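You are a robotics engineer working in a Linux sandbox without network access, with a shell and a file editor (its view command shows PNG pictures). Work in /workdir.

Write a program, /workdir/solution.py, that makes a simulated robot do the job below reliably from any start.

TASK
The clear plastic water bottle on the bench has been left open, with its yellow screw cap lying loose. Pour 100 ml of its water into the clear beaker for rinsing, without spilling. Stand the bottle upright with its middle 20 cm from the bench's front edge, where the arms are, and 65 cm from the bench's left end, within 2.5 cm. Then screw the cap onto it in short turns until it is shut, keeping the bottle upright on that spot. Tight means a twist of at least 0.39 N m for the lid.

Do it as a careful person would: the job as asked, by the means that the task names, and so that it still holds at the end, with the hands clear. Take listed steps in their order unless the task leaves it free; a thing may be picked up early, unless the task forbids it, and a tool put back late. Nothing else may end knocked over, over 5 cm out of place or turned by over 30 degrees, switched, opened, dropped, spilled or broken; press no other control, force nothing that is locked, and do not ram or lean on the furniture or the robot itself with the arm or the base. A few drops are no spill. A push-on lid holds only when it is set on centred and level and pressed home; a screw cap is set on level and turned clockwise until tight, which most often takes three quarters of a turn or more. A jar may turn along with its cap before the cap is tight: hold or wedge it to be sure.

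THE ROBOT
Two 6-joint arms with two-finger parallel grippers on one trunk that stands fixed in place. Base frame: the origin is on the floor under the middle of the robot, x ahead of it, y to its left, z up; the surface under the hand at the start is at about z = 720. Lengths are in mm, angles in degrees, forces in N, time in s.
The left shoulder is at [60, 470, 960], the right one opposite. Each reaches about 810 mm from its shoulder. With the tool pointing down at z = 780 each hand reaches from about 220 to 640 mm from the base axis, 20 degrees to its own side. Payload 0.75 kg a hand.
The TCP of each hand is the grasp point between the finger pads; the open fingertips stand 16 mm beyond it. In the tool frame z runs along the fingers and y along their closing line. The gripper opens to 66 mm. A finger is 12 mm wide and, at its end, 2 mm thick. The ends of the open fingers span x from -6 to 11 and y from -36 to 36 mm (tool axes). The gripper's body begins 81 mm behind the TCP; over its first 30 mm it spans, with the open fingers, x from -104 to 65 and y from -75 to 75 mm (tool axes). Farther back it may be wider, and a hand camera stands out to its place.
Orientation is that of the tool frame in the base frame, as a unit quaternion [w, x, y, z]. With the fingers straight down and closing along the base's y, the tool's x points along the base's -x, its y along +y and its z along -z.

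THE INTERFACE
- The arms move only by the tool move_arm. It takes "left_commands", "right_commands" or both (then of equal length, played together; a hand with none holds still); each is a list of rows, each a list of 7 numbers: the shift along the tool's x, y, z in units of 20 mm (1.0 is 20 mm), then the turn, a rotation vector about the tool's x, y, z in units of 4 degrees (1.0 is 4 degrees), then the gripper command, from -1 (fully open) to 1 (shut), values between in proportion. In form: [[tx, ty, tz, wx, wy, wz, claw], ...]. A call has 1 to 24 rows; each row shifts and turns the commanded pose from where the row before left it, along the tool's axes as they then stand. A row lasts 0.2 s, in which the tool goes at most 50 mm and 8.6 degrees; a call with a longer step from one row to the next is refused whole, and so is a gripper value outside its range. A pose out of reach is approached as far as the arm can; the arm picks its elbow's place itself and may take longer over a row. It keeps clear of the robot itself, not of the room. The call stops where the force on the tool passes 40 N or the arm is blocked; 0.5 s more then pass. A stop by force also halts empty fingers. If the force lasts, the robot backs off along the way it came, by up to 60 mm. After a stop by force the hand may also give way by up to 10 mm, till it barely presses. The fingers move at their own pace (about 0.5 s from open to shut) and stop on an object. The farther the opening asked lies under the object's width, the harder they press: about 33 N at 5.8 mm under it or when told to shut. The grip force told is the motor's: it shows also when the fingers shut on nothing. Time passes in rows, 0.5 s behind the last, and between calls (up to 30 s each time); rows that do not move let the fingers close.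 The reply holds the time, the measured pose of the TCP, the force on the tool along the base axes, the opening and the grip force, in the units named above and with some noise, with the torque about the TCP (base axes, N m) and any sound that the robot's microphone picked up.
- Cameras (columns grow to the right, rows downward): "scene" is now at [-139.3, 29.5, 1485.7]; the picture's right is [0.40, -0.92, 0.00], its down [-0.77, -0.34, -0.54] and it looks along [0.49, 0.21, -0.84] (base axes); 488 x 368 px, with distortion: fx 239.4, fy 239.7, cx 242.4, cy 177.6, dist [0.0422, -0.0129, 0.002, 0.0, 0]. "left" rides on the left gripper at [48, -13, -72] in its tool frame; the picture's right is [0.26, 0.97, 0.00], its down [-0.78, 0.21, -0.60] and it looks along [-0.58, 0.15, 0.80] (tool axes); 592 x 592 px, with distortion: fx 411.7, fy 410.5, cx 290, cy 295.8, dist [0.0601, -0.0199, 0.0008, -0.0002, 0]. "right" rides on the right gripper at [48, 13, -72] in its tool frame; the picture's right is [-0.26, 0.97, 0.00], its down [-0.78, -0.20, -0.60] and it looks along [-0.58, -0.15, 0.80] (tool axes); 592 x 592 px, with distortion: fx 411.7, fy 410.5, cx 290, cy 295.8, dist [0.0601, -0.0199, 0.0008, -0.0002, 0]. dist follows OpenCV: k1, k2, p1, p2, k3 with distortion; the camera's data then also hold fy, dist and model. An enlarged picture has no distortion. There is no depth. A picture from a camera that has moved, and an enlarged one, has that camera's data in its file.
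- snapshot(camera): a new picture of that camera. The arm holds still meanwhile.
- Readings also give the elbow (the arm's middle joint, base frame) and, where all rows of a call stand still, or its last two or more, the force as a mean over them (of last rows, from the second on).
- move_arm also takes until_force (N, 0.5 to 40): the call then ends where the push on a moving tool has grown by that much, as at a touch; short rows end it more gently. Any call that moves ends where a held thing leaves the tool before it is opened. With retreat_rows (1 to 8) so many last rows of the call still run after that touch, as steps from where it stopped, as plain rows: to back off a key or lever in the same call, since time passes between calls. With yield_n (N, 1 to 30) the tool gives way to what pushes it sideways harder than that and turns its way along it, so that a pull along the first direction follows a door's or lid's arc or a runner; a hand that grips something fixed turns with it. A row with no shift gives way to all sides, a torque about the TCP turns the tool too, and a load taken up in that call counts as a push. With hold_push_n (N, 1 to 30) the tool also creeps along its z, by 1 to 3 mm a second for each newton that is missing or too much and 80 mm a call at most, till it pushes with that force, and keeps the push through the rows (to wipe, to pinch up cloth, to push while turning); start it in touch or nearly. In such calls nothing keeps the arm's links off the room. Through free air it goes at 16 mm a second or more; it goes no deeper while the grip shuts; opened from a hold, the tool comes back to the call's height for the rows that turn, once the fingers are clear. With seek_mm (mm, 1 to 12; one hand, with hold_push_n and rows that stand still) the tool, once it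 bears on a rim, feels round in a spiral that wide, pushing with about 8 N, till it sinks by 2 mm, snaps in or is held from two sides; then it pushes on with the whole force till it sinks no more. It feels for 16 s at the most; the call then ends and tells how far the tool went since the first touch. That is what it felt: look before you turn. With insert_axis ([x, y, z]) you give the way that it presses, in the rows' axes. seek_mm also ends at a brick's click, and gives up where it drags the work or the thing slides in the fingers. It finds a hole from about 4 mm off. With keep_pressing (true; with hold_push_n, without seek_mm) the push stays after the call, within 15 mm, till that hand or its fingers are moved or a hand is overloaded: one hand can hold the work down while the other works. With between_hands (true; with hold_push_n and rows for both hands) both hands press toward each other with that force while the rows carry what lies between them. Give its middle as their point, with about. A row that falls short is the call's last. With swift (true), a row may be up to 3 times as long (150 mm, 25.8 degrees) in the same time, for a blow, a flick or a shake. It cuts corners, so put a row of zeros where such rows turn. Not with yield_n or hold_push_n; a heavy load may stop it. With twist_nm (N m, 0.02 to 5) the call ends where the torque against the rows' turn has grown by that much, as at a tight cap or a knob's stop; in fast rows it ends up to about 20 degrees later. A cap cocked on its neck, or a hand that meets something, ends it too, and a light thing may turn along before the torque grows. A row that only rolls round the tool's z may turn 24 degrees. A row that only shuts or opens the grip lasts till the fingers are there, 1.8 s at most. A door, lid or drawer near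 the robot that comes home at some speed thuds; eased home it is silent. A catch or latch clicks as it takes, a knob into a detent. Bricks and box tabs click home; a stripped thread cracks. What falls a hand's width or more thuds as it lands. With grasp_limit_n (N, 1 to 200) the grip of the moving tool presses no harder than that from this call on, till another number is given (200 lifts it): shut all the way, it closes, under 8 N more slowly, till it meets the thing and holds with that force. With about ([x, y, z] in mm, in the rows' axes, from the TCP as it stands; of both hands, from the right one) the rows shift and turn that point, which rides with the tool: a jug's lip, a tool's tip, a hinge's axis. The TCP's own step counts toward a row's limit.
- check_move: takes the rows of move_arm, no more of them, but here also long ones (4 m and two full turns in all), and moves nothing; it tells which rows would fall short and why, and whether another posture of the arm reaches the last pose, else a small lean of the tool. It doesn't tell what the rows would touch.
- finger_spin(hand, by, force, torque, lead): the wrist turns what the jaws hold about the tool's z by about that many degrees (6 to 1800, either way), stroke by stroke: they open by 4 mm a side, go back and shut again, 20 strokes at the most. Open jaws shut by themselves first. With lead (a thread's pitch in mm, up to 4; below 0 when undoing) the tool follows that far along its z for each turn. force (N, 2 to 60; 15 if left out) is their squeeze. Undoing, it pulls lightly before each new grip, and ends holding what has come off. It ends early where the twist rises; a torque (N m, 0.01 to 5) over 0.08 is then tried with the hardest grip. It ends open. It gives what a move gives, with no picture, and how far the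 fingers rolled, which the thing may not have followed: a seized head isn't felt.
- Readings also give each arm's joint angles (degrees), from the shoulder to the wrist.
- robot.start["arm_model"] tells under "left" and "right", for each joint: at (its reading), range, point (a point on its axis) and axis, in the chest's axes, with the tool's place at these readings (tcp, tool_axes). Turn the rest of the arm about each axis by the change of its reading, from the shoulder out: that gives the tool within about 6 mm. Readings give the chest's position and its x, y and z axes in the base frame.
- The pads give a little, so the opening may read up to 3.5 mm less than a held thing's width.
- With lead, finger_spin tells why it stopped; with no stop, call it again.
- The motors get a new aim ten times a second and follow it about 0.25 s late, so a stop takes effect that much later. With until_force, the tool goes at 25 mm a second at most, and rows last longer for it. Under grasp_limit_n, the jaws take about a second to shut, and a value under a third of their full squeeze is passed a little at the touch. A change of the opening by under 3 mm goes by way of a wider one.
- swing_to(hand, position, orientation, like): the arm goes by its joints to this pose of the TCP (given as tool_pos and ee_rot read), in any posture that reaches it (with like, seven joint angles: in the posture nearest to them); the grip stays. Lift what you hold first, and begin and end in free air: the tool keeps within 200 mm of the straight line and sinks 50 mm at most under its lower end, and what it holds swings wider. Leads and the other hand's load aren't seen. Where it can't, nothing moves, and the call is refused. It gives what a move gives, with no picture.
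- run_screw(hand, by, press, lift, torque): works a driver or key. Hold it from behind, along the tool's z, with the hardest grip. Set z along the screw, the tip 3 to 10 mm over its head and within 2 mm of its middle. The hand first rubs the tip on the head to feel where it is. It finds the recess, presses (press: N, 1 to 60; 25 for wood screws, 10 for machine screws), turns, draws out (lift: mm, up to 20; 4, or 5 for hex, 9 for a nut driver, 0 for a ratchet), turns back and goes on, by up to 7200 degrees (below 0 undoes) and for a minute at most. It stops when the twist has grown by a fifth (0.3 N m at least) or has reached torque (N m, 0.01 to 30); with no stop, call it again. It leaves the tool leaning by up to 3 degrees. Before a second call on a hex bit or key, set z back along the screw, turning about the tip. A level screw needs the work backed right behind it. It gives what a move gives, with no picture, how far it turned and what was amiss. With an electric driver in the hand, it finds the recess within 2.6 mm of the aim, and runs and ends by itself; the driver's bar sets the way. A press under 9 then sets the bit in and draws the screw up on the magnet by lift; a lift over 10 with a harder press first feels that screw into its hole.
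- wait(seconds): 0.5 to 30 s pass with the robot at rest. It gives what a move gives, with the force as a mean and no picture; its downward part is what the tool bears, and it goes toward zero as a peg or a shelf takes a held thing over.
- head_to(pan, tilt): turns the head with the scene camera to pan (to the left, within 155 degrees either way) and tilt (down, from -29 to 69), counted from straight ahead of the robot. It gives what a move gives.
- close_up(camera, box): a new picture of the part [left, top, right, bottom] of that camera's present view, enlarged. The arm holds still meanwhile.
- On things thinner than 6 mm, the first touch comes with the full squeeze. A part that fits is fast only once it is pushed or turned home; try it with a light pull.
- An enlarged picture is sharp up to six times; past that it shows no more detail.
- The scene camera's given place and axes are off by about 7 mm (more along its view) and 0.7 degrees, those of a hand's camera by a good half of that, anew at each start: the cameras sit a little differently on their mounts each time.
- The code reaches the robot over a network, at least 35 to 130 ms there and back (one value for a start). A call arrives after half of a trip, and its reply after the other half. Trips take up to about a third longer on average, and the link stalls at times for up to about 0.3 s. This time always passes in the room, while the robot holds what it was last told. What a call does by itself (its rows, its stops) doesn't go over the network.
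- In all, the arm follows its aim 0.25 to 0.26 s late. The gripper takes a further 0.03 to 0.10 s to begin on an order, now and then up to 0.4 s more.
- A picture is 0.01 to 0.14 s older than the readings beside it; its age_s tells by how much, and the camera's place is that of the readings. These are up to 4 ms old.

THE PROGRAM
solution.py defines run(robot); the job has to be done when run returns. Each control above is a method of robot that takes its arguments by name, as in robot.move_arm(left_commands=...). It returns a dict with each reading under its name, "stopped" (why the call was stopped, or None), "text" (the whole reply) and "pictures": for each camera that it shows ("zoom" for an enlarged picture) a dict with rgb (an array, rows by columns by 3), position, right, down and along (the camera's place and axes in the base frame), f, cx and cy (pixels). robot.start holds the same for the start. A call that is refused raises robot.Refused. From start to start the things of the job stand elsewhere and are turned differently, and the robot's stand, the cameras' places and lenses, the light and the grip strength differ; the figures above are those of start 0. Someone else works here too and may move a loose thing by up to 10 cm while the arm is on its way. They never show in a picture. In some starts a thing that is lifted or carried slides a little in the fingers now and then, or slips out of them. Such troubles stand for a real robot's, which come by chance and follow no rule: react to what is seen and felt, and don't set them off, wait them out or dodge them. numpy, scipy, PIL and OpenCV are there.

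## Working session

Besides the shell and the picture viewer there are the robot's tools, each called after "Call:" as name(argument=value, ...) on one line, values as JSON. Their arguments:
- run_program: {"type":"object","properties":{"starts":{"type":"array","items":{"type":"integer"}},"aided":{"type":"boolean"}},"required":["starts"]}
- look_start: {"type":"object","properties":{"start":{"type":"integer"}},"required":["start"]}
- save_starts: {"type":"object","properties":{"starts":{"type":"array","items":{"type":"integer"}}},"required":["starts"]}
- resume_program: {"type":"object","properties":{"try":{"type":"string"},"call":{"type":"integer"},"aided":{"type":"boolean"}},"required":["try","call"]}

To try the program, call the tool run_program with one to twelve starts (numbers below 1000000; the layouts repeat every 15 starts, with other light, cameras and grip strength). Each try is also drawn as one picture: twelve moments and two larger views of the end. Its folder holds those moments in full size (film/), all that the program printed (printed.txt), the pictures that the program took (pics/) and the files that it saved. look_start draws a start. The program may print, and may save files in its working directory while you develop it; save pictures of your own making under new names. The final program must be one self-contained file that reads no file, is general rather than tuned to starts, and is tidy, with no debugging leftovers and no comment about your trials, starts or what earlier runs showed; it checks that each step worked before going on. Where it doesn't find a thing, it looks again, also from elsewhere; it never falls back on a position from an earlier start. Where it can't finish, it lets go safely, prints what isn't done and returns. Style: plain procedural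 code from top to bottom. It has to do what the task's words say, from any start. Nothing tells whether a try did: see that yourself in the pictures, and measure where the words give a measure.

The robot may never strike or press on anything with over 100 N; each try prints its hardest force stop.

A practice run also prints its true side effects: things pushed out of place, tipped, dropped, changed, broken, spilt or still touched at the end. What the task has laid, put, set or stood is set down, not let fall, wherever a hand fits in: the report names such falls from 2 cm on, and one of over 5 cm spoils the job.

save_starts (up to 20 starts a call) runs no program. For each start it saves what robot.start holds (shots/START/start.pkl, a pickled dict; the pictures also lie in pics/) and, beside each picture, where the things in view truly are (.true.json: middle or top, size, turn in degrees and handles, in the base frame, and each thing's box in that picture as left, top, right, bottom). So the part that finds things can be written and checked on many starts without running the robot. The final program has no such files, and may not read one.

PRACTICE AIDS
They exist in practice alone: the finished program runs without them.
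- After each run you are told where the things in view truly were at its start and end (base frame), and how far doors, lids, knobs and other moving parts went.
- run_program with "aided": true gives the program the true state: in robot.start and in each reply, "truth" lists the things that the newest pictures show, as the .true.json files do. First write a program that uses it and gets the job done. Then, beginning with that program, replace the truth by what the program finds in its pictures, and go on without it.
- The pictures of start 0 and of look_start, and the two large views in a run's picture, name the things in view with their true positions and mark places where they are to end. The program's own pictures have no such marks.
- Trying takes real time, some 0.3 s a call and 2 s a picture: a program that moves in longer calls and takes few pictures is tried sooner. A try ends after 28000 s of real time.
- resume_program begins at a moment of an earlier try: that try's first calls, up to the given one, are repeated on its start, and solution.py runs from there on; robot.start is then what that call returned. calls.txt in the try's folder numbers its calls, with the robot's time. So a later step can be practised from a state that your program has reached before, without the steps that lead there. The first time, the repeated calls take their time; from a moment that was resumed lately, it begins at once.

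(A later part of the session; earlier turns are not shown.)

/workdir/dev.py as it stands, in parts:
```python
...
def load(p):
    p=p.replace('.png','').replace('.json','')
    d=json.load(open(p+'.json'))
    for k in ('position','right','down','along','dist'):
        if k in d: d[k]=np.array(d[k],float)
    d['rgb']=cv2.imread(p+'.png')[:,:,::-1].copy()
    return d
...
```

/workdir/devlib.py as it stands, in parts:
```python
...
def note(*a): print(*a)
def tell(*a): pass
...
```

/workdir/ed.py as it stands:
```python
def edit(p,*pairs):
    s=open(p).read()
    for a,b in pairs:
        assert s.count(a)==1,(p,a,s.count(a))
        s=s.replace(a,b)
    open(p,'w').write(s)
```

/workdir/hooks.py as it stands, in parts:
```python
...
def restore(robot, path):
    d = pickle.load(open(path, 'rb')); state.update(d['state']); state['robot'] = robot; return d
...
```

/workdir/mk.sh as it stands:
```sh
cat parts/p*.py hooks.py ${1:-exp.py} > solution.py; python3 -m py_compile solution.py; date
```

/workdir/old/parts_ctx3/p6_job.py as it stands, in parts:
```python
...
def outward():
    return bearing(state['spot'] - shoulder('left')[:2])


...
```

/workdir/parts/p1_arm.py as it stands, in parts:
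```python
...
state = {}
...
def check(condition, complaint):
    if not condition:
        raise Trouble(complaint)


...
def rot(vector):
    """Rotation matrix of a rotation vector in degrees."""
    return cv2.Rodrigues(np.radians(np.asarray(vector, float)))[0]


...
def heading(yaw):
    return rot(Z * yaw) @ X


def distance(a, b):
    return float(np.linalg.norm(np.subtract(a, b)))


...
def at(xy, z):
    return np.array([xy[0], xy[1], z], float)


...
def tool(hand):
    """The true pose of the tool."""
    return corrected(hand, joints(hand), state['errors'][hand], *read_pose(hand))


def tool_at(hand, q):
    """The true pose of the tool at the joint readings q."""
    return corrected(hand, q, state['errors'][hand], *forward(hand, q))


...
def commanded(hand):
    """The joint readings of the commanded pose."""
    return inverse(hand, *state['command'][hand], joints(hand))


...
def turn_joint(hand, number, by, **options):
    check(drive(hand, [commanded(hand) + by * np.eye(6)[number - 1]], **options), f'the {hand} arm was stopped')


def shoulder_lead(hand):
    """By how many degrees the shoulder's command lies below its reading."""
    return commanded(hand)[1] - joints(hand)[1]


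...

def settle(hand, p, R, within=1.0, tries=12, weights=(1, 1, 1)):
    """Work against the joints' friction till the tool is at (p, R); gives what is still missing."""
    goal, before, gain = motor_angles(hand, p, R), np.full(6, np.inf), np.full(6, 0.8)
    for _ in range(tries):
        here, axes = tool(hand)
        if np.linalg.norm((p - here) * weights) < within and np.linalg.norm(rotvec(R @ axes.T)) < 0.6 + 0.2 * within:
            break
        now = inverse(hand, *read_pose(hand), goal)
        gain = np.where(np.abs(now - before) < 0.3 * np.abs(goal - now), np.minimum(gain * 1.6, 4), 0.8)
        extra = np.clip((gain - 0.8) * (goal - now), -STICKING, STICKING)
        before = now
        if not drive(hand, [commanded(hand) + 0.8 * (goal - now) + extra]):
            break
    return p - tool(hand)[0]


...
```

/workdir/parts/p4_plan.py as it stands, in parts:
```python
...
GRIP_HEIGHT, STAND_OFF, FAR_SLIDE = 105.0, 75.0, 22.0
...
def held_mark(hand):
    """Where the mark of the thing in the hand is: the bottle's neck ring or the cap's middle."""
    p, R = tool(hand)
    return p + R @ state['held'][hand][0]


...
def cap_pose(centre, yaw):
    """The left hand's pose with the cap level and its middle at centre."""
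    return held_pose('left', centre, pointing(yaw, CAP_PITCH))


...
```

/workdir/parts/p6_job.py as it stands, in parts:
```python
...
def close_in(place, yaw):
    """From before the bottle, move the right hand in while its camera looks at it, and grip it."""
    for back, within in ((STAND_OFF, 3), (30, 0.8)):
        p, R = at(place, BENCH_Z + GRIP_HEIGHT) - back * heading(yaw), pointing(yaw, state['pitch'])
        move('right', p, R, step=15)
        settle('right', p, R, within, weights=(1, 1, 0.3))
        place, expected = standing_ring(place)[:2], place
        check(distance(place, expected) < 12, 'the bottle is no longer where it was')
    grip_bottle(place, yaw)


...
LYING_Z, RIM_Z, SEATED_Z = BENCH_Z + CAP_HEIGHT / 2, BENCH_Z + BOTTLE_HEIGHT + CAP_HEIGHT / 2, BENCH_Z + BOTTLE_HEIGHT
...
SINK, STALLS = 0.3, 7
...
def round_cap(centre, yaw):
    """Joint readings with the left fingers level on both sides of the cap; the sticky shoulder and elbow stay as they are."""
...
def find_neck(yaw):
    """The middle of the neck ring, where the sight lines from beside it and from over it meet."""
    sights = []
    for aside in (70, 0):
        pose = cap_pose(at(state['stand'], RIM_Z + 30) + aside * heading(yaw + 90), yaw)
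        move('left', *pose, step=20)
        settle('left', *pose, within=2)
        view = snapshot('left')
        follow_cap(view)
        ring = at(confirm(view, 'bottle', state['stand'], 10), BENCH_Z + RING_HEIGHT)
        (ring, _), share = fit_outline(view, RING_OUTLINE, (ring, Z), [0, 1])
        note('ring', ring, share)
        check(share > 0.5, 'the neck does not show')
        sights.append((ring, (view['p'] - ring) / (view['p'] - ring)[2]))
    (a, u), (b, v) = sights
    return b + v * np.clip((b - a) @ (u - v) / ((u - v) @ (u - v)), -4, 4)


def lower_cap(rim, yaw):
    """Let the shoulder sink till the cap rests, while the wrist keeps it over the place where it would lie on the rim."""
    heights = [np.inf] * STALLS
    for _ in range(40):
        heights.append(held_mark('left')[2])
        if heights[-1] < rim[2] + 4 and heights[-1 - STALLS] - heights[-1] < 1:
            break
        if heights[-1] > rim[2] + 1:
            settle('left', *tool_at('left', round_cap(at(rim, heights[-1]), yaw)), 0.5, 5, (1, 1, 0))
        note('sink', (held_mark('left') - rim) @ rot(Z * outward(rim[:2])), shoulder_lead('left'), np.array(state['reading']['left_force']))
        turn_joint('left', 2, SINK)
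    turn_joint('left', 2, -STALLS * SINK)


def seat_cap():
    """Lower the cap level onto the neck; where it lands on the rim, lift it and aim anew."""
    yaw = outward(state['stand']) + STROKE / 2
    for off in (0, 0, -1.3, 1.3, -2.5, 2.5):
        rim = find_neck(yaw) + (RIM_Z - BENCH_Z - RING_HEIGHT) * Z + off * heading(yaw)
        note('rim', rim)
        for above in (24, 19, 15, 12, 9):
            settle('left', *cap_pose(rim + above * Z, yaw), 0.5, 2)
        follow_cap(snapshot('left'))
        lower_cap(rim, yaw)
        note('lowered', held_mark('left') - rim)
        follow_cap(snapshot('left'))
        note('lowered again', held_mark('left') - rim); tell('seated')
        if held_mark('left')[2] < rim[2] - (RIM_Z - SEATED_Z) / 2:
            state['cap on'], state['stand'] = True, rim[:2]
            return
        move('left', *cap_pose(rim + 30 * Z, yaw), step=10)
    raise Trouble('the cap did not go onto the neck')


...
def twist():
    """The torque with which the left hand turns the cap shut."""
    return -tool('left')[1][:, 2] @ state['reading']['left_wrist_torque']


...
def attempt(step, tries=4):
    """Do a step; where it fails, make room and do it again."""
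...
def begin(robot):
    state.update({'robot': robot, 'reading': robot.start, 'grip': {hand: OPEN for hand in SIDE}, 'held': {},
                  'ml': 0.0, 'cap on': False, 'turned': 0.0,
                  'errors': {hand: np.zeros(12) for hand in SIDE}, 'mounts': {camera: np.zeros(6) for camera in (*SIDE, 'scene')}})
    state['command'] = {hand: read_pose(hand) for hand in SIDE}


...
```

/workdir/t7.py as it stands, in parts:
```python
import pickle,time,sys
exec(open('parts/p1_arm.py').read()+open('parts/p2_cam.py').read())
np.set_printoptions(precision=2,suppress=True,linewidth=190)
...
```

```bash
cd /workdir && for r in runs/026_*; do echo $r; grep -h "cap in hand\|cap gripped\|left the tool" $r/notes.txt | python3 -c "
import sys,re
for l in sys.stdin:
    n=[float(x) for x in re.findall(r'-?\d+\.?\d*',l)]
    if 'gripped' in l: print('\n  grip %.0f'%n[0],end=' ')
    elif 'STOP' in l: print('DROP %.0f'%n[0],end=' ')
    else: print('| %.0f: %.1f,%.1f a%.0f s%.2f F%.0f'%(n[0],n[1],n[3],-57.3*n[4],n[7],n[9]),end=' ')
print()"; done; for r in runs/026_*; do echo $r; grep " follow " $r/notes.txt | python3 -c "
import sys,re
for l in sys.stdin:
    n=[float(x) for x in re.findall(r'-?\d+\.?\d*',l)]
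    if abs(n[1])>3 or abs(n[4])>2.5 or n[5]<1: print('%.0f: %.0f,%.0f a%.0f s%.2f |'%(n[0],n[1],n[3],n[4],n[5]),end=' ')
print()"; done
```

```text
runs/026_start49

  grip 381 | 386: 0.6,12.7 a19 s0.98 F28 | 431: 2.2,16.5 a21 s1.00 F28 
  grip 505 | 510: 0.5,13.6 a19 s0.92 F28 | 550: 0.7,13.7 a19 s1.00 F28 
  grip 627 | 631: -0.0,13.3 a19 s0.94 F28 | 676: 0.3,16.8 a18 s1.00 F28 
  grip 751 | 756: 0.9,13.1 a19 s0.95 F28 | 798: 1.5,14.7 a20 s1.00 F28 
runs/026_start56

  grip 496 | 500: 1.8,15.7 a24 s1.00 F32 | 584: 2.2,15.2 a24 s1.00 F33 
  grip 654 | 658: 0.6,13.4 a21 s0.98 F32 | 696: 2.0,19.9 a21 s1.00 F31 DROP 721 
runs/026_start58

  grip 384 | 389: 1.5,12.8 a21 s1.00 F30 | 432: 1.8,12.7 a21 s0.98 F29 
  grip 504 | 509: 2.1,12.3 a21 s1.00 F29 | 551: 2.2,12.2 a21 s0.98 F29 
  grip 621 | 625: 1.1,13.7 a21 s1.00 F29 | 662: 1.2,13.6 a22 s1.00 F29 
  grip 733 | 738: 1.2,12.5 a21 s1.00 F29 | 782: 1.5,12.3 a22 s0.98 F30 | 786: 1.3,12.4 a21 s1.00 F29 | 796: 1.3,12.6 a21 s0.95 F29 | 854: 2.2,15.1 a20 s0.94 F29 
runs/026_start62

  grip 367 | 372: 0.5,14.8 a24 s1.00 F34 | 410: 1.0,14.5 a25 s1.00 F33 
  grip 488 | 492: 0.8,14.9 a24 s1.00 F32 | 529: 1.1,14.6 a25 s1.00 F33 
  grip 605 | 610: 1.2,15.0 a25 s1.00 F34 | 648: 1.5,14.7 a25 s1.00 F33 
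  grip 719 | 724: -0.0,14.4 a25 s1.00 F33 | 763: 0.5,14.3 a25 s1.00 F33 
runs/026_start63

  grip 361 | 365: 1.8,12.3 a19 s1.00 F33 | 407: 2.0,12.3 a19 s1.00 F33 
  grip 474 | 478: 1.3,12.5 a19 s1.00 F33 | 520: 1.4,12.6 a19 s0.98 F32 
  grip 590 | 595: 1.6,12.5 a19 s1.00 F33 | 630: 1.9,15.3 a17 s1.00 F33 
  grip 698 | 702: 1.7,12.8 a19 s1.00 F33 | 742: 1.8,12.7 a19 s1.00 F33 
runs/026_start67

  grip 370 | 375: 0.7,13.8 a19 s1.00 F33 | 414: 1.1,13.4 a19 s0.98 F33 
  grip 487 | 491: 1.6,14.2 a19 s1.00 F33 | 532: 2.0,13.9 a19 s1.00 F33 
  grip 612 | 617: 0.2,13.5 a19 s0.98 F33 | 654: 0.7,13.3 a19 s0.98 F33 
  grip 737 | 741: 0.4,14.6 a19 s1.00 F33 | 788: 0.6,14.5 a19 s1.00 F33 
runs/026_start69

  grip 359 | 363: 2.7,11.2 a19 s1.00 F29 | 403: 2.6,11.4 a19 s1.00 F29 
  grip 490 | 494: 1.7,10.4 a19 s1.00 F30 | 539: 3.6,15.4 a21 s1.00 F29 
  grip 619 | 623: 2.1,11.3 a19 s1.00 F29 | 669: 4.3,18.2 a21 s1.00 F29 DROP 698 
runs/026_start74

  grip 439 | 443: 1.2,12.1 a19 s0.97 F32 | 484: 1.3,12.1 a19 s0.97 F32 | 488: 1.4,12.3 a19 s0.97 F32 | 498: 1.3,12.2 a19 s0.98 F32 | 550: 1.4,12.0 a19 s0.92 F32 
runs/026_start49
357: 3,-1 a-1 s1.59 | 441: 11,-3 a-3 s1.53 | 560: 5,-1 a-1 s1.65 | 566: 3,0 a-0 s1.53 | 764: 5,-1 a-1 s1.56 | 808: 4,-9 a-5 s1.64 | 849: 6,2 a0 s1.34 | 856: 3,1 a-0 s1.37 | 
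runs/026_start56
169: 32,7 a-4 s1.48 | 276: 2,-2 a-3 s1.28 | 292: 4,-3 a-2 s1.25 | 464: 12,0 a1 s1.24 | 513: 4,0 a-1 s1.53 | 706: 6,-2 a-2 s1.22 | 755: 6,-0 a-1 s1.21 | 
runs/026_start58
396: 1,-4 a-1 s0.97 | 442: 4,-6 a-4 s1.14 | 448: -0,-0 a-0 s0.98 | 451: 0,-1 a-0 s0.96 | 455: 0,-0 a0 s0.96 | 516: 4,1 a0 s1.11 | 572: 3,-1 a1 s1.10 | 632: 7,-2 a-2 s1.27 | 639: 7,-0 a-1 s1.33 | 672: 8,-5 a-6 s1.24 | 752: 7,1 a-2 s1.37 | 
runs/026_start62
288: -4,2 a-1 s1.27 | 298: 4,-2 a1 s1.25 | 
runs/026_start63
190: 0,0 a0 s0.96 | 233: 0,-1 a-1 s0.99 | 245: 0,1 a1 s0.96 | 257: -0,-1 a-1 s0.89 | 269: 0,-0 a-0 s0.91 | 281: 0,0 a0 s0.87 | 293: -0,-1 a-0 s0.95 | 304: -0,0 a0 s0.94 | 332: 0,-0 a0 s0.99 | 339: 1,-6 a-1 s0.90 | 373: 1,-1 a-0 s0.89 | 380: 0,0 a0 s0.90 | 
runs/026_start67
280: -0,-5 a-3 s1.13 | 425: -4,1 a-1 s1.27 | 
runs/026_start69
413: -3,0 a-1 s1.32 | 511: 4,-6 a-1 s1.10 | 548: 4,-11 a-7 s1.34 | 634: 3,-5 a-3 s1.24 | 679: -4,2 a-1 s1.46 | 
runs/026_start74
190: 3,-6 a-1 s1.19 | 
```

```bash
cd /workdir && for s in 58 74; do sed -n '/ rim \[/,$p' runs/026_start$s/notes.txt | grep -v "beaker rim\|rim, foot" | sed 's/beaker [^;]*;//' | cut -c1-130; done; sed -n 1,32p runs/026_start56/notes.txt | cut -c1-150
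```

```text
 187.8 level 32.70 0.04
 189.2 follow [ 1.48  0.   -5.82] -2.17 1.11 58.80
 193.8 nod right -3.72 -0.52
 204.8 level 68.30 0.03
 204.8 dip 2.70 67.70 71.66 0.00 [1.3  1.12 2.22]
 206.2 follow [ 0.04  0.   -0.26] -0.09 1.12 58.80
 215.5 level 64.30 0.04
 215.5 dip 2.70 70.40 74.00 0.00 [1.12 1.47 3.42]
 216.9 follow [-0.09  0.    0.62] 0.22 1.15 58.80
 226.4 level 67.00 0.04
 226.4 dip 2.70 73.10 76.31 0.00 [1.97 1.21 4.06]
 227.9 follow [ 0.27  0.   -0.38] -0.09 1.12 58.80
 237.2 level 67.40 0.04
 237.2 dip 2.70 75.80 79.40 0.00 [1.74 1.19 5.05]
 238.8 follow [-0.01  0.    0.02] 0.01 1.11 58.80
 248.3 level 64.00 0.03
 248.3 dip 2.70 78.50 81.46 0.00 [2.03 0.65 5.4 ]
 249.8 follow [-0.25  0.    0.26] 0.01 1.09 58.80
 259.4 level 33.90 0.02
 259.4 dip 2.70 81.20 84.33 0.00 [2.11 1.61 6.17]
 260.9 follow [0.24 0.   0.79] 0.62 1.06 58.80
 270.4 level 68.60 0.03
 270.4 dip 2.70 83.90 87.05 0.00 [3.16 1.42 6.4 ]
 271.9 follow [-0.04  0.    0.28] 0.10 1.01 58.80
 281.3 level 16.00 0.03
 281.3 dip 2.70 86.60 89.58 0.00 [3.25 2.03 7.05]
 282.8 follow [-0.14  0.   -1.41] -0.94 1.04 58.80
 292.2 level 10.70 0.66
 292.2 dip 2.70 89.30 92.00 24.37 [1.83 1.62 7.65]
 293.7 follow [0.43 0.   0.94] 0.81 1.04 58.30
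 303.2 level 22.70 0.69
 303.2 dip 2.70 92.00 94.69 64.44 [3.17 1.81 8.08]
 304.6 follow [-0.44 -0.   -1.06] -0.80 1.09 58.30
 313.6 level 29.10 0.69
 313.6 dip 0.63 92.63 95.34 85.81 [1.98 1.16 8.43]
 315.2 follow [ 1.54 -0.    0.97] 1.22 1.06 58.30
 324.4 level 32.40 0.70
 324.4 dip 0.26 92.89 95.87 96.82 [3.69 0.12 8.62]
 325.9 follow [-0.18  0.   -1.33] -0.82 1.09 58.30
 334.9 level 33.80 0.74
 334.9 dip -0.16 92.74 95.76 101.50 [ 2.59 -0.05  9.13]
  T poured 334.9 bottle 570,15,873 t89 y-146;  lid 390,100,726 t0 y-90;
 343.1 follow [-0.52  0.    0.53] 0.01 1.10 58.20
KEPT poured call 213
 352.6 follow [ 0.07  0.   -0.29] -0.09 1.06 58.20
 358.3 follow [0.46 0.   0.92] 0.72 1.00 58.20
 358.3 find filled beaker [497. 107.] 0.59
 358.3 find cap [384.5  99. ] 0.99
 358.3 cap grip 1.00 -8.83
 367.3 confirm lying cap [ 0.3 -0.6] 1.20
 372.1 confirm lying cap [0. 0.] 1.22
 383.1 glide [ 0.1  -0.94  0.08]
  T cap gripped 384.5 bottle 435,-257,1000 t2 y-131;  lid 391,101,727 t0 y-89;
 389.1 cap in hand [ 1.49  0.49 12.76] [-0.37  0.   -0.93] 1.00 30.50 29.60
KEPT cap call 253
 392.0 stand 0.92 55
 396.5 follow [ 1.03  0.   -3.98] -0.84 0.97 57.50
 403.6 follow [-0.59  0.   -1.09] -0.92 1.01 57.50
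  T down 415.0 bottle 451,14,827 t1 y-116;  lid 409,194,968 t1 y-112;
 417.6 standing [-1.31  0.53 -0.62] 1.20
 427.5 standing [-0.25  1.03  0.94] 1.14
 427.5 bottle in hand [-94.36   1.02 -16.09] [-0.98  0.   -0.18] 58.50 28.70
  T stood 427.5 bottle 449,14,827 t0 y-115;  lid 409,194,970 t1 y-112;
KEPT stood call 289
 432.4 cap in hand [ 1.79  0.29 12.72] [-0.37  0.   -0.93] 0.98 30.50 29.40
 432.4 confirm bottle [0.3 1.2] 0.70
 432.4 ring [444.63  11.7  919.5 ] 0.42
 432.4 TROUBLE the neck does not show
  T trouble 432.4 bottle 449,14,827 t0 y-115;  lid 486,74,971 t0 y-112;
 442.3 follow [ 3.93  0.   -5.56] -3.54 1.14 58.50
 447.5 follow [-0.23  0.   -0.02] -0.10 0.98 58.50
 451.3 follow [ 0.16  0.   -0.91] -0.41 0.96 58.50
 455.1 follow [ 0.24  0.   -0.12] 0.00 0.96 58.50
 455.1 find filled beaker [497. 107.] 0.59
 483.1 find cap [387.  99.] 0.99
 483.1 cap grip 0.98 -13.61
 491.5 confirm lying cap [0. 0.] 1.20
 494.7 confirm lying cap [ 0.3 -0.3] 1.21
 503.1 glide [-0.44  0.25  0.11]
  T cap gripped 504.5 bottle 434,-257,996 t2 y-127;  lid 393,102,727 t0 y-88;
 508.9 cap in hand [ 2.08  0.48 12.32] [-0.37  0.   -0.93] 1.00 30.40 29.20
KEPT cap call 352
 511.7 stand 0.92 55
 516.3 follow [3.82 0.   0.53] 0.42 1.11 58.30
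 521.7 follow [-0.47  0.    0.1 ] -0.10 1.18 58.30
  T down 532.8 bottle 452,14,827 t1 y-112;  lid 408,194,968 t1 y-107;
 535.4 standing [0.   0.53 0.1 ] 1.27
 546.4 standing [0.   1.03 0.63] 1.13
 546.4 bottle in hand [-94.66   0.05 -15.95] [-0.98  0.   -0.18] 58.30 28.20
  T stood 546.4 bottle 450,14,827 t0 y-111;  lid 408,194,970 t1 y-107;
KEPT stood call 389
 551.3 cap in hand [ 2.24  0.37 12.19] [-0.37  0.   -0.93] 0.98 30.40 28.80
 551.3 confirm bottle [0.  1.2] 0.63
 551.3 ring [449.51  10.52 919.5 ] 0.19
 551.3 TROUBLE the neck does not show
  T trouble 551.3 bottle 450,14,826 t0 y-111;  lid 488,73,971 t0 y-106;
 561.1 follow [-2.13  0.    0.56] -0.41 1.16 58.30
 566.3 follow [-2.41  0.    1.34] -0.20 1.14 58.30
 569.1 follow [ 0.02  0.   -0.29] -0.10 1.12 58.30
 571.6 follow [ 3.33  0.   -1.03] 0.62 1.10 58.30
 571.6 find filled beaker [497. 107.] 0.59
 599.1 find cap [386.5  99.5] 0.99
 599.1 cap grip 1.00 -8.61
 606.9 confirm lying cap [0.3 0. ] 1.20
 610.9 confirm lying cap [0.3 0. ] 1.22
 619.3 glide [ 0.19  0.24 -0.72]
  T cap gripped 620.7 bottle 437,-255,998 t1 y-126;  lid 393,100,727 t0 y-90;
 625.1 cap in hand [ 1.05  0.48 13.65] [-0.37  0.   -0.93] 1.00 30.40 28.70
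KEPT cap call 453
 627.8 stand 0.92 55
 632.4 follow [ 7.11  0.   -2.14] -2.09 1.27 58.30
 638.6 follow [ 6.97  0.   -0.39] -1.36 1.33 58.30
  T down 649.2 bottle 450,13,827 t1 y-110;  lid 408,194,969 t1 y-113;
 651.8 standing [-1.81 -0.78  0.41] 1.27
 657.5 standing [0.78 0.5  1.12] 1.11
 657.5 bottle in hand [-94.27  -0.37 -15.84] [-0.98 -0.   -0.18] 58.60 28.70
  T stood 657.5 bottle 449,13,827 t0 y-110;  lid 408,194,970 t1 y-113;
KEPT stood call 484
 662.4 cap in hand [ 1.22  0.17 13.63] [-0.38  0.   -0.93] 1.00 30.40 29.10
 662.4 confirm bottle [0.9 0.9] 0.65
 662.4 ring [446.33   9.58 919.5 ] 0.16
 662.4 TROUBLE the neck does not show
  T trouble 662.4 bottle 449,14,828 t0 y-110;  lid 487,72,970 t0 y-113;
 672.2 follow [ 7.52 -0.   -5.16] -5.83 1.24 58.60
 677.5 follow [ 1.31  0.   -1.43] -0.21 1.17 58.60
 680.2 follow [ 0.03  0.   -0.13] -0.09 1.16 58.60
 683.0 follow [-0.21  0.   -0.01] -0.09 1.17 58.60
 683.0 find filled beaker [497. 107.] 0.59
 710.8 find cap [386.  100.5] 0.98
 710.8 cap grip 1.00 -8.58
 719.3 confirm lying cap [ 0.6 -0.9] 1.20
 722.6 confirm lying cap [0.  0.3] 1.21
 731.8 glide [0.11 0.65 0.1 ]
  T cap gripped 733.3 bottle 435,-256,994 t3 y-125;  lid 392,104,727 t0 y-87;
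 737.8 cap in hand [ 1.22  0.49 12.46] [-0.37  0.   -0.93] 1.00 30.40 28.60
KEPT cap call 549
 740.6 stand 0.92 55
 745.1 follow [-1.07  0.    1.19] 0.21 1.23 58.60
 751.6 follow [6.55 0.   0.61] -1.96 1.37 58.60
  T down 763.8 bottle 448,10,827 t1 y-110;  lid 407,191,968 t1 y-111;
 766.4 standing [-4.44 -3.91  0.55] 1.20
 777.2 standing [0.5  1.06 2.25] 0.92
 777.2 bottle in hand [-91.36  -0.49 -15.23] [-0.99 -0.   -0.16] 58.40 28.30
  T stood 777.2 bottle 446,11,829 t1 y-110;  lid 408,191,970 t1 y-111;
KEPT stood call 588
 782.2 cap in hand [ 1.49  0.42 12.28] [-0.38  0.   -0.93] 0.98 30.40 29.50
 782.2 confirm bottle [ 1.2 -0.3] 0.67
 782.2 ring [441.49   6.56 919.5 ] 0.58
 786.4 cap in hand [ 1.29  0.44 12.42] [-0.37  0.   -0.93] 1.00 30.40 29.00
 786.4 confirm bottle [0.  1.2] 0.76
 786.4 ring [442.     7.84 919.5 ] 0.77
 786.4 rim [440.53   8.34 941.68]
 796.3 cap in hand [ 1.3   0.32 12.63] [-0.37  0.   -0.93] 0.95 30.40 29.00
 800.9 sink [ 1.61  0.55 16.33] -0.64 [ 4.5 -5.4  1.6]
 805.7 sink [-0.81 -0.82 14.74] -0.23 [ 2.3 -1.5  1.3]
 810.6 sink [-1.56  1.94 12.85] -0.28 [-9.4 13.5 -5.5]
 815.5 sink [ 0.84 -0.95 14.33] -0.29 [-10.1  14.1  -5.3]
 820.4 sink [-0.31  0.36 15.24] 0.18 [-12.4  19.1  -5.2]
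 823.6 sink [ 0.14 -0.35 12.94] 0.05 [-5.8  5.9  1.4]
 825.2 sink [ 0.4   0.15 10.04] 0.25 [-2.7  3.4  1.6]
 826.0 sink [-0.13  0.18  7.84] 0.55 [ 2.6 -3.5  5.4]
 829.3 sink [0.02 0.48 3.66] 0.09 [-2.2  4.1  1.1]
 831.0 sink [ 0.28 -0.12  3.04] 0.39 [-4.4  7.8  0.3]
 835.8 sink [-0.2   1.02  4.27] 0.27 [-14.5  19.1  -4.7]
 840.7 sink [-0.91 -0.46  3.58] 0.23 [-12.6  17.3  -3.3]
 843.1 sink [ 0.06 -0.18  1.58] 0.14 [-5.7  6.9  1. ]
 843.9 sink [ 1.01 -0.26  0.98] 0.44 [ 0.3 -1.7  4.3]
 844.7 sink [ 0.86 -0.74 -1.33] 0.64 [-4.6  5.   2.1]
 845.5 sink [ 0.68  0.33 -4.22] 0.64 [-4.6  7.7  1.3]
 846.3 sink [ 1.08  0.65 -6.11] 0.44 [-14.6  18.2  -1.8]
 847.2 sink [ 1.63  0.79 -6.41] 0.64 [ 5.1 -7.8 10.5]
 848.0 sink [ 1.78  0.83 -6.42] 0.94 [ 1.9 -2.8 11.1]
 848.8 sink [ 2.16  0.91 -6.51] 1.24 [  6.9 -11.6  15.5]
 849.6 sink [ 2.42  1.19 -6.62] 1.64 [-3.8  4.9 11.3]
 850.4 sink [ 2.41  1.22 -6.62] 1.84 [-11.6  14.7   7.8]
 851.3 sink [ 2.63  1.33 -6.62] 2.14 [-0.9  0.4 17.2]
 853.1 lowered [ 2.64 -1.07 -6.64]
 854.2 cap in hand [ 2.21  0.25 15.05] [-0.35  0.   -0.93] 0.94 30.50 28.80
 854.2 lowered again [ 2.54 -1.13 -9.12]
  T seated 854.2 bottle 448,11,827 t0 y-111;  lid 448,10,933 t0 y-111;
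KEPT seated call 680
 863.6 nod left -2.29 0.51
 867.9 confirm seated cap [0.9 0. ] 0.98
 870.3 confirm seated cap [-0.3  0. ] 0.96
 879.9 glide [-0.01  1.16 -0.04]
 881.8 confirm seated cap [0.6 0. ] 0.93
 881.8 cap in tool [2.44 0.37 9.61]
 886.0 stroke 0 True 0.42 -0.03 [2.07 0.72 9.51] [441.75   7.51 827.06]
  T  886.0 bottle 447,11,827 t1 y-110;  lid 446,11,933 t1 y-146;
 891.0 confirm seated cap [-2.1 -1.2] 0.91
 892.1 cap in tool [ 1.75 -0.89  7.95]
 895.9 stroke 1 True 0.03 -0.10 [0.44 0.39 8.15] [440.08   8.81 827.57]
  T  895.9 bottle 446,12,828 t1 y-110;  lid 443,12,933 t1 y177;
 900.9 confirm seated cap [-1.5  0. ] 0.98
 900.9 cap in tool [2.09 0.67 8.88]
 905.0 stroke 2 True 0.34 -0.03 [2.51 0.9  8.76] [440.65   8.15 827.36]
  T  905.0 bottle 446,12,827 t1 y-110;  lid 444,11,933 t1 y141;
 910.0 confirm seated cap [-1.8 -0.6] 1.00
 910.0 cap in tool [ 1.4  -0.46  9.06]
 914.0 stroke 3 True 0.35 -0.03 [ 1.23 -0.33  9.51] [441.28   8.17 827.78]
  T  914.0 bottle 447,12,828 t1 y-110;  lid 445,11,933 t1 y106;
 919.0 confirm seated cap [-4.2 -1.8] 1.00
 920.1 cap in tool [ 2.26 -0.31  8.71]
 924.0 stroke 4 True 0.24 0.02 [2.37 0.34 8.81] [440.38   8.55 827.9 ]
  T  924.0 bottle 446,12,828 t3 y-110;  lid 442,10,932 t3 y69;
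 929.0 confirm seated cap [-4.8 -1.2] 1.01
 930.2 cap in tool [ 0.82 -0.45  8.44]
 934.0 stroke 5 True 0.58 -0.02 [ 0.16 -1.66  8.62] [441.08   8.06 827.87]
  T  934.0 bottle 446,12,828 t2 y-110;  lid 443,10,932 t2 y33;
 939.0 confirm seated cap [-6.6 -3.3] 0.99
 941.8 standing [ 2.34  3.62 -0.88] 1.09
 947.7 standing [ 0.78  1.53 -0.13] 0.90
 947.7 bottle in hand [-90.53   0.4  -14.6 ] [-0.99  0.   -0.17] 58.50 28.60
 949.5 confirm seated cap [-3.   0.3] 0.96
 951.5 cap in tool [1.68 1.1  8.91]
 955.3 stroke 6 True 1.44 0.21 [ 0.89 -1.41  9.27] [444.05  12.75 827.99]
  T  955.3 bottle 450,18,827 t1 y-109;  lid 448,17,931 t1 y-1;
 960.1 confirm seated cap [-0.3  1.2] 0.97
 961.3 cap in tool [ 2.99 -0.42  8.54]
 964.0 STOPPED move_arm stopped in row 3 (left hand): the torque grew by the amount asked; the commanded pose is now the measured 
 964.0 stroke 7 False 30.16 -0.42 [ 3.47 -0.31  8.21] [443.65  13.28 827.65]
  T  964.0 bottle 450,18,827 t1 y-110;  lid 449,16,930 t1 y-7;
 965.4 wind -0.14 0.10 30.50
 966.6 wind 0.09 -0.18 30.50
 967.8 wind 0.49 -0.52 30.50
 969.1 wind 0.49 -0.52 30.50
 970.3 wind 0.60 -0.51 30.50
 974.1 confirm seated cap [0.9 1.5] 0.92
 975.3 cap in tool [ 2.03 -0.23  9.66]
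 976.7 stroke 8 False 35.89 0.01 [ 2.07 -0.23  9.75] [443.88  12.98 827.37]
  T  976.7 bottle 450,17,827 t0 y-110;  lid 450,17,930 t0 y-10;
 978.0 wind 0.15 -0.13 30.60
 979.3 wind 0.44 -0.45 30.60
 980.5 wind 0.46 -0.60 30.60
 981.8 wind 0.49 -0.60 30.50
 983.0 wind 0.61 -0.58 30.50
  T tight 984.4 bottle 450,17,827 t0 y-110;  lid 450,17,930 t0 y-11;
KEPT tight call 796
1004.4 find shut bottle [440.5  15. ] 1.00
1004.4 end 6.91
  T end 1004.4 bottle 451,17,826 t0 y-110;  lid 451,17,930 t0 y-11;
 188.6 level 68.70 0.09
 190.0 follow [ 3.49 -0.   -5.87] -0.96 1.19 57.40
 194.1 nod right -3.38 -0.68
 205.0 level 68.70 0.07
 205.0 dip 2.70 67.70 72.09 0.00 [0.27 1.64 2.21]
 206.5 follow [-0.17  0.   -0.2 ] -0.20 1.23 57.40
 215.6 level 65.80 0.06
 215.6 dip 2.70 70.40 74.51 0.00 [0.81 1.17 3.16]
 217.0 follow [ 0.03  0.   -0.14] -0.09 1.26 57.40
 226.4 level 61.30 0.07
 226.4 dip 2.70 73.10 76.98 0.00 [1.33 0.93 3.88]
 227.8 follow [ 0.    0.   -0.15] -0.01 1.26 57.40
 237.3 level 61.50 0.06
 237.3 dip 2.70 75.80 80.11 0.00 [1.5  0.85 4.5 ]
 238.8 follow [-0.24  0.    0.09] -0.01 1.24 57.40
 248.2 level 61.40 0.08
 248.2 dip 2.70 78.50 82.36 0.00 [1.41 1.51 5.09]
 249.8 follow [ 0.08  0.   -0.22] -0.21 1.25 57.40
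 259.2 level 61.20 0.08
 259.2 dip 2.70 81.20 85.12 0.00 [0.85 1.73 5.58]
 260.9 follow [ 0.16  0.   -0.05] 0.20 1.25 57.40
 270.4 level 61.30 0.07
 270.4 dip 2.70 83.90 87.52 0.00 [1.2  0.85 4.75]
 271.8 follow [-0.16  0.   -0.08] -0.20 1.20 57.40
 281.2 level 61.40 0.07
 281.2 dip 2.70 86.60 90.38 0.00 [1.37 1.42 5.76]
 282.7 follow [ 0.04  0.   -2.56] -1.37 1.19 57.40
 292.3 level 9.30 0.84
 292.3 dip 2.70 89.30 92.42 19.70 [-1.23 -0.37  5.87]
 293.8 follow [-0.13 -0.   -1.16] -0.80 1.23 57.40
 303.1 level 21.80 0.55
 303.1 dip 2.70 92.00 94.95 61.43 [-2.16 -0.59  7.08]
 304.5 follow [-0.03 -0.    3.98] 2.47 1.25 57.50
 313.6 level 27.70 0.63
 313.6 dip 0.73 92.73 96.18 81.13 [1.6  1.35 6.88]
 315.1 follow [ 0.08  0.   -0.22] -0.21 1.24 57.20
 324.1 level 32.20 0.62
 324.1 dip 0.59 93.32 97.01 96.16 [1.11 1.57 7.17]
 325.5 follow [-0.13  0.   -5.86] -2.49 1.38 56.60
 329.7 nod right -3.33 -0.93
 340.2 level 32.20 0.61
 340.2 dip 0.38 90.70 92.95 96.16 [ 1.73 -0.59  2.7 ]
 341.5 follow [-0.05  0.   -0.74] -0.39 1.38 56.60
 350.4 level 32.20 0.61
 350.4 dip 0.38 91.09 93.52 96.16 [ 1.59 -1.46  4.55]
 351.9 follow [0.3  0.   0.55] 0.42 1.31 56.60
 360.8 level 32.20 0.61
 360.8 dip 0.38 91.47 93.75 96.16 [ 2.27 -0.51  6.34]
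 362.3 follow [-0.34 -0.   -0.22] -0.29 1.32 56.60
 371.3 level 32.20 0.61
 371.3 dip 0.38 91.85 94.03 96.16 [ 1.89 -0.05  7.25]
 372.8 follow [0.11 0.   0.51] 0.32 1.32 56.60
 381.7 level 32.70 0.60
 381.7 dip 0.38 92.24 94.63 97.83 [ 2.96 -0.11  7.67]
 383.2 follow [-0.12 -0.   -0.29] -0.17 1.34 56.60
 392.0 level 32.90 0.62
 392.0 dip 0.15 92.38 94.35 98.49 [ 2.35 -0.42  7.76]
  T poured 392.0 bottle 505,22,871 t88 y37;  lid 290,100,726 t0 y-90;
 400.3 follow [0.4  0.   0.91] 0.72 1.36 56.50
KEPT poured call 242
 410.8 follow [-0.3  0.  -0.5] -0.39 1.38 56.50
 416.3 follow [ 0.05 -0.   -0.96] -0.60 1.34 56.50
 416.3 find filled beaker [423.5 108. ] 0.55
 416.3 find cap [287.  99.] 0.99
 416.3 cap grip 0.52 -88.54
 425.2 confirm lying cap [2.1 1.8] 1.17
 428.4 confirm lying cap [ 0.3 -0.6] 1.16
 437.3 glide [-0.43 -0.71  0.37]
  T cap gripped 438.7 bottle 428,-260,1002 t2 y-12;  lid 289,100,727 t0 y-90;
 443.1 cap in hand [ 1.25 -0.15 12.12] [-0.34  0.   -0.94] 0.97 30.30 31.90
KEPT cap call 278
 446.0 stand 1.00 75
 450.9 follow [ 2.45  0.   -6.21] -1.95 1.27 55.90
 456.1 follow [0. 0. 0.] 0.00 1.27 55.90
  T down 468.0 bottle 352,10,827 t0 y25;  lid 311,191,971 t1 y-41;
 470.5 standing [ 0.5  -4.16 -2.19] 0.90
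 479.6 standing [0.53 2.34 1.22] 1.65
 479.6 bottle in hand [-95.73   0.23 -14.01] [-0.98 -0.   -0.17] 58.40 30.70
  T stood 479.6 bottle 353,9,827 t0 y25;  lid 311,191,972 t1 y-41;
KEPT stood call 314
 484.4 cap in hand [ 1.29 -0.03 12.13] [-0.34  0.   -0.94] 0.97 30.30 31.70
 484.4 confirm bottle [0.3 0.3] 0.88
 484.4 ring [352.     7.44 919.5 ] 0.77
 488.3 cap in hand [ 1.38  0.05 12.26] [-0.33  0.   -0.94] 0.97 30.30 31.90
 488.3 confirm bottle [-0.3  0.3] 0.72
 488.3 ring [351.9    7.75 919.5 ] 0.81
 488.3 rim [351.73   7.85 939.79]
 497.9 cap in hand [ 1.33 -0.07 12.16] [-0.34  0.   -0.94] 0.98 30.30 32.10
 502.3 sink [-0.15  0.06  6.43] 0.12 [ 0.1  2.2 -1.9]
 504.7 sink [-0.14 -0.36  6.7 ] 0.33 [-4.5  9.2 -0.5]
 507.0 sink [ 0.11 -0.48  5.66] 0.49 [-4.1  4.9  0.3]
 507.8 sink [0.22 0.36 5.7 ] 0.79 [-3.1  5.8  0. ]
 512.7 sink [ 0.56 -0.65  7.2 ] -1.38 [  8.6 -16.7  -0.1]
 515.8 sink [0.18 0.28 7.3 ] -0.95 [  8.  -18.4   1.3]
 520.6 sink [-0.95 -1.35  7.41] -0.40 [-4.6  7.5 -5.3]
 525.3 sink [-1.48 -0.42  7.36] -0.15 [0.2 0.7 0.3]
 530.0 sink [-0.28  0.62  7.5 ] 0.21 [-2.9  5.4 -0.1]
 530.8 sink [-0.12  0.46  7.52] 0.51 [-1.8  3.6  1.8]
 533.9 sink [ 0.28 -0.27  6.19] 0.62 [ 4.1 -7.6  5.7]
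 538.8 sink [-0.69 -0.02  3.39] 0.43 [-6.4  9.7 -2. ]
 539.5 sink [-0.34 -0.07  3.59] 0.73 [ 0.8 -0.1  4.7]
 540.3 sink [-0.05 -0.92  0.46] 0.73 [-6.1 13.8 -1.2]
 541.1 sink [ 0.05 -1.06 -1.21] 0.83 [-4.   5.4  2.8]
 541.9 sink [-0.05 -0.61 -4.21] 0.73 [-3.6  5.4  2.4]
 542.7 sink [-0.21 -0.96 -6.38] 0.83 [-7.4 14.2 -1.9]
 543.5 sink [ 0.17 -0.9  -6.49] 1.03 [-8.8 17.4  0.1]
 544.2 sink [ 0.43 -0.86 -6.47] 1.23 [-7.5 13.7  2.7]
 545.0 sink [ 0.52 -0.95 -6.57] 1.53 [ 0.3 -1.4 12.3]
 545.8 sink [ 0.65 -0.9  -6.58] 1.83 [-5.   9.7  9.4]
 546.6 sink [ 1.17 -0.79 -6.69] 1.93 [-9.3 17.5  8.8]
 547.4 sink [ 1.55 -0.7  -6.5 ] 2.23 [-1.5  1.8 17.2]
 548.9 lowered [ 0.34 -1.93 -6.41]
 550.0 cap in hand [ 1.4  -0.19 11.99] [-0.33  0.   -0.94] 0.92 30.30 32.20
 550.0 lowered again [ 0.05 -1.72 -6.27]
  T seated 550.0 bottle 353,8,827 t0 y25;  lid 353,7,933 t0 y-42;
KEPT seated call 401
 558.5 nod left -1.38 0.72
 562.9 confirm seated cap [-0.6 -0.9] 0.95
 566.0 confirm seated cap [0.3 0. ] 0.95
 570.9 glide [ 0.71 -0.39 -0.88]
 572.8 confirm seated cap [ 0.3 -1.5] 0.78
 574.7 cap in tool [ 1.53 -1.28 10.65]
 578.4 stroke 0 True 0.29 -0.12 [ 0.12  0.25 10.66] [349.71   5.03 824.32]
  T  578.4 bottle 352,9,827 t0 y25;  lid 352,9,933 t0 y-77;
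 583.3 confirm seated cap [-1.2  0. ] 0.96
 585.4 cap in tool [ 1.36 -0.53  9.96]
 589.1 stroke 1 True 0.11 -0.07 [ 0.42  0.19 10.18] [349.4    5.1  824.21]
  T  589.1 bottle 352,9,827 t0 y25;  lid 351,9,933 t0 y-113;
 594.0 confirm seated cap [-1.5  0. ] 0.99
 594.0 cap in tool [ 1.83 -1.43 10.21]
 598.1 stroke 2 True 0.28 -0.06 [ 1.01  0.21 10.39] [348.78   5.26 824.31]
  T  598.1 bottle 351,9,827 t0 y25;  lid 351,9,932 t0 y-149;
 603.0 confirm seated cap [-2.4  0. ] 1.01
 604.1 cap in tool [ 1.59 -0.13 10.29]
 607.8 stroke 3 True 0.32 -0.10 [ 0.61 -0.14 10.6 ] [348.59   5.24 824.21]
  T  607.8 bottle 351,9,827 t0 y25;  lid 350,9,932 t0 y175;
 612.6 confirm seated cap [-3.   0.3] 1.02
 612.6 cap in tool [ 3.03  0.12 10.63]
 616.7 stroke 4 True 0.15 -0.05 [ 1.71 -0.65 10.69] [348.69   5.15 824.11]
  T  616.7 bottle 351,9,827 t1 y26;  lid 350,8,931 t1 y138;
 621.5 confirm seated cap [-3.3  0.3] 1.03
 621.5 cap in tool [ 2.7   0.26 10.43]
 626.0 stroke 5 True 0.21 -0.02 [ 0.95 -0.43 11.1 ] [348.29   5.54 824.31]
  T  626.0 bottle 351,9,827 t1 y26;  lid 350,9,931 t1 y102;
 630.9 confirm seated cap [-3.9  0.6] 1.03
 632.9 cap in tool [ 1.84 -0.64 10.72]
 637.1 STOPPED move_arm stopped in row 8 (left hand): the torque grew by the amount asked; the commanded pose is now the measured 
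 637.1 stroke 6 False 1.04 0.10 [-0.7  -1.7  11.52] [348.17   5.74 824.32]
  T  637.1 bottle 350,9,827 t0 y25;  lid 350,10,931 t0 y67;
 638.4 wind 0.22 -0.30 30.60
 639.6 wind 0.33 -0.35 30.60
 640.9 wind 0.34 -0.39 30.60
 642.1 wind 0.36 -0.44 30.60
 643.3 wind 0.44 -0.49 30.60
 644.5 wind 0.43 -0.60 30.60
 645.7 wind 0.47 -0.56 30.60
 646.9 wind 0.45 -0.60 30.60
 652.2 confirm seated cap [-4.5  4.2] 1.01
 654.8 standing [-4.16 -2.34  1.26] 1.59
 658.7 standing [0.25 0.78 1.44] 1.46
 658.7 bottle in hand [-94.61  -0.34 -16.54] [-0.98 -0.   -0.18] 58.60 31.60
 660.5 confirm seated cap [-0.9  1.2] 1.01
 662.5 cap in tool [ 2.   -0.7   9.78]
 663.9 stroke 7 False 36.08 -0.07 [ 2.9  -0.08  9.75] [348.05   6.2  825.5 ]
  T  663.9 bottle 350,7,827 t0 y25;  lid 350,7,931 t0 y58;
 665.1 wind 0.24 -0.26 30.70
 666.4 wind 0.49 -0.47 30.70
 667.6 wind 0.57 -0.45 30.70
  T tight 669.0 bottle 350,7,827 t0 y25;  lid 351,7,931 t0 y57;
KEPT tight call 507
 688.9 find shut bottle [343.    4.5] 1.00
 688.9 end 8.73
  T end 688.9 bottle 349,7,826 t0 y25;  lid 349,7,930 t0 y57;
  88.3 survey [454.78  17.68] 2.59
KEPT survey call 71
  88.3 find beaker [591.  -23.5] 0.81
  88.3 find bottle [364.5 -52.5] 0.80
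  88.3 side grip 1.00 75 10
 122.7 watch 1.00 145
 131.1 confirm bottle [-0.3  1.2] 0.76
 133.6 confirm bottle [ 0.  -0.3] 0.77
 136.0 confirm bottle [0. 0.] 0.77
 142.8 standing [-1.56 -4.41 -2.37] 2.05
 152.7 standing [ 0.25  0.53 -2.53] 2.09
 162.6 standing [ 0.78  2.06 -1.69] 1.29
 162.6 bottle in hand [-92.21   0.22 -15.01] [-0.98  0.   -0.18] 59.40 31.40
  T gripped 162.6 bottle 359,-57,827 t0 y10; beaker 586,-31,767 t0 y166; lid 390,100,726 t0 y-90;
 168.9 follow [31.76 -0.14  6.88] -4.48 1.48 59.30
 171.5 stand 1.00 75
 173.7 follow [0.   0.   0.12] 0.00 1.52 59.30
 180.5 follow [ 0.    0.   -0.13] 0.00 1.54 59.30
  T down 192.0 bottle 357,-62,828 t4 y8; beaker 586,-31,767 t0 y166; lid 390,100,726 t0 y-90;
 203.7 standing [ -8.31 -22.12  -2.59] 2.08
 203.7 TROUBLE the bottle is no longer where it was
  T trouble 203.7 bottle 352,-78,826 t0 y28; beaker 586,-31,767 t0 y166; lid 390,100,726 t0 y-90;
 213.3 find beaker [591.  -23.5] 0.81
 213.3 find bottle [357.5 -73. ] 0.80
 213.3 side grip 1.00 75 10
 215.4 watch 1.00 145
 223.8 confirm bottle [-0.6  1.8] 0.77
 226.2 confirm bottle [0. 0.] 0.75
 228.7 confirm bottle [-0.3  0. ] 0.79
 235.6 standing [-1.03 -4.44 -2.44] 2.07
 245.3 standing [ 0.    0.28 -2.4 ] 2.09
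 256.0 standing [ 0.5   2.34 -1.85] 1.34
```

```bash
cd /workdir && python3 - <<'EOF'
from ed import edit
edit('parts/p1_arm.py',
("""def settle(hand, p, R, within=1.0, tries=12, weights=(1, 1, 1)):
    \"\"\"Work against the joints' friction till the tool is at (p, R); gives what is still missing.\"\"\"
""","""def settle(hand, p, R, within=1.0, tries=12, weights=(1, 1, 1), moving=1):
    \"\"\"Work against the friction of the moving joints till the tool is at (p, R); gives what is still missing.\"\"\"
"""),
("[commanded(hand) + 0.8 * (goal - now) + extra]","[commanded(hand) + (0.8 * (goal - now) + extra) * moving]"))
edit('parts/p6_job.py',
("""    for aside in (70, 0):
        pose = cap_pose(at(state['stand'], RIM_Z + 30) + aside * heading(yaw + 90), yaw)
""","""    for aside in (55, 0):
        pose = cap_pose(at(state['stand'], RIM_Z + 27) + aside * heading(yaw + 107), yaw)
"""),
("""    heights = [np.inf] * STALLS
    for _ in range(40):
        heights.append(held_mark('left')[2])
        if heights[-1] < rim[2] + 4 and heights[-1 - STALLS] - heights[-1] < 1:
            break
        if heights[-1] > rim[2] + 1:
            settle('left', *tool_at('left', round_cap(at(rim, heights[-1]), yaw)), 0.5, 5, (1, 1, 0))
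        note('sink', (held_mark('left') - rim) @ rot(Z * outward(rim[:2])), shoulder_lead('left'), np.array(state['reading']['left_force']))
        turn_joint('left', 2, SINK)
    turn_joint('left', 2, -STALLS * SINK)
""","""    heights = [np.inf] * STALLS
    for _ in range(40):
        heights.append(held_mark('left')[2] - rim[2])
        if heights[-1] < 4 and heights[-1 - STALLS] - heights[-1] < 1:
            break
        if heights[-1] > 1:
            q = round_cap(rim + heights[-1] * Z, yaw)
            settle('left', *tool_at('left', q), max(0.6, heights[-1] / 8), 10, (1, 1, 0), np.array([1, 0, 0, 1, 1, 1]))
        note('sink', (held_mark('left') - rim) @ rot(Z * outward(rim[:2])), shoulder_lead('left'))
        turn_joint('left', 2, SINK)
    turn_joint('left', 2, -STALLS * SINK)
"""),
("""        for above in (24, 19, 15, 12, 9):
            settle('left', *cap_pose(rim + above * Z, yaw), 0.5, 2)
""","""        for above in (22, 18, 14, 11, 9):
            settle('left', *cap_pose(rim + above * Z, yaw), 0.5, 1)
"""),
("< rim[2] - (RIM_Z - SEATED_Z) / 2:","< rim[2] - 0.65 * (RIM_Z - SEATED_Z):"),
("""    \"\"\"The torque with which the left hand turns the cap shut.\"\"\"
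    return -tool('left')[1][:, 2] @ state['reading']['left_wrist_torque']
""","""    \"\"\"The torque that turns the cap shut: the mean of what the turning hand and the holding hand feel.\"\"\"
    return -(tool('left')[1][:, 2] @ state['reading']['left_wrist_torque'] + state['reading']['right_wrist_torque'][2]) / 2
"""),
("""    for back, within in ((STAND_OFF, 3), (30, 0.8)):""","""    for back, within, leeway in ((STAND_OFF, 3, 35), (55, 2, 10), (30, 0.8, 10)):"""),
("check(distance(place, expected) < 12, 'the bottle","check(distance(place, expected) < leeway, 'the bottle"),
)
EOF
cat > exp.py <<'EOF'

def run(robot):
    import glob
    begin(robot)
    t=robot.start['t']
    best=min(glob.glob('/workdir/runs/026_*/stood.pkl'),key=lambda f:abs(pickle.load(open(f,'rb'))['state']['reading']['t']-t))
    restore(robot,best); state['reading']=robot.start; note(best)
    seat_cap()
    attempt(tighten) and attempt(leave_bottle); tell('end')
EOF
./mk.sh; for r in runs/026_*; do echo $r $(grep "KEPT stood" $r/notes.txt | tail -1); done; grep -A3 "KEPT stood" runs/026_start63/notes.txt | tail -4;  sed -n '560,590p' runs/026_start63/calls.txt | cut -c1-100 | head -3
```

```text
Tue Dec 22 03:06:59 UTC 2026
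runs/026_start49 KEPT stood call 562
runs/026_start56 KEPT stood call 532
runs/026_start58 KEPT stood call 588
runs/026_start62 KEPT stood call 565
runs/026_start63 KEPT stood call 577
runs/026_start67 KEPT stood call 599
runs/026_start69 KEPT stood call 479
runs/026_start74 KEPT stood call 314
KEPT stood call 577
 741.5 cap in hand [ 1.79  0.16 12.7 ] [-0.34  0.   -0.94] 1.00 30.70 33.10
 741.5 confirm bottle [1.2 1.2] 0.50
 741.5 ring [463.6  57.1 919.5] 0.13
560 722.9 s move_arm
561 723.8 s move_arm
562 724.5 s move_arm
```

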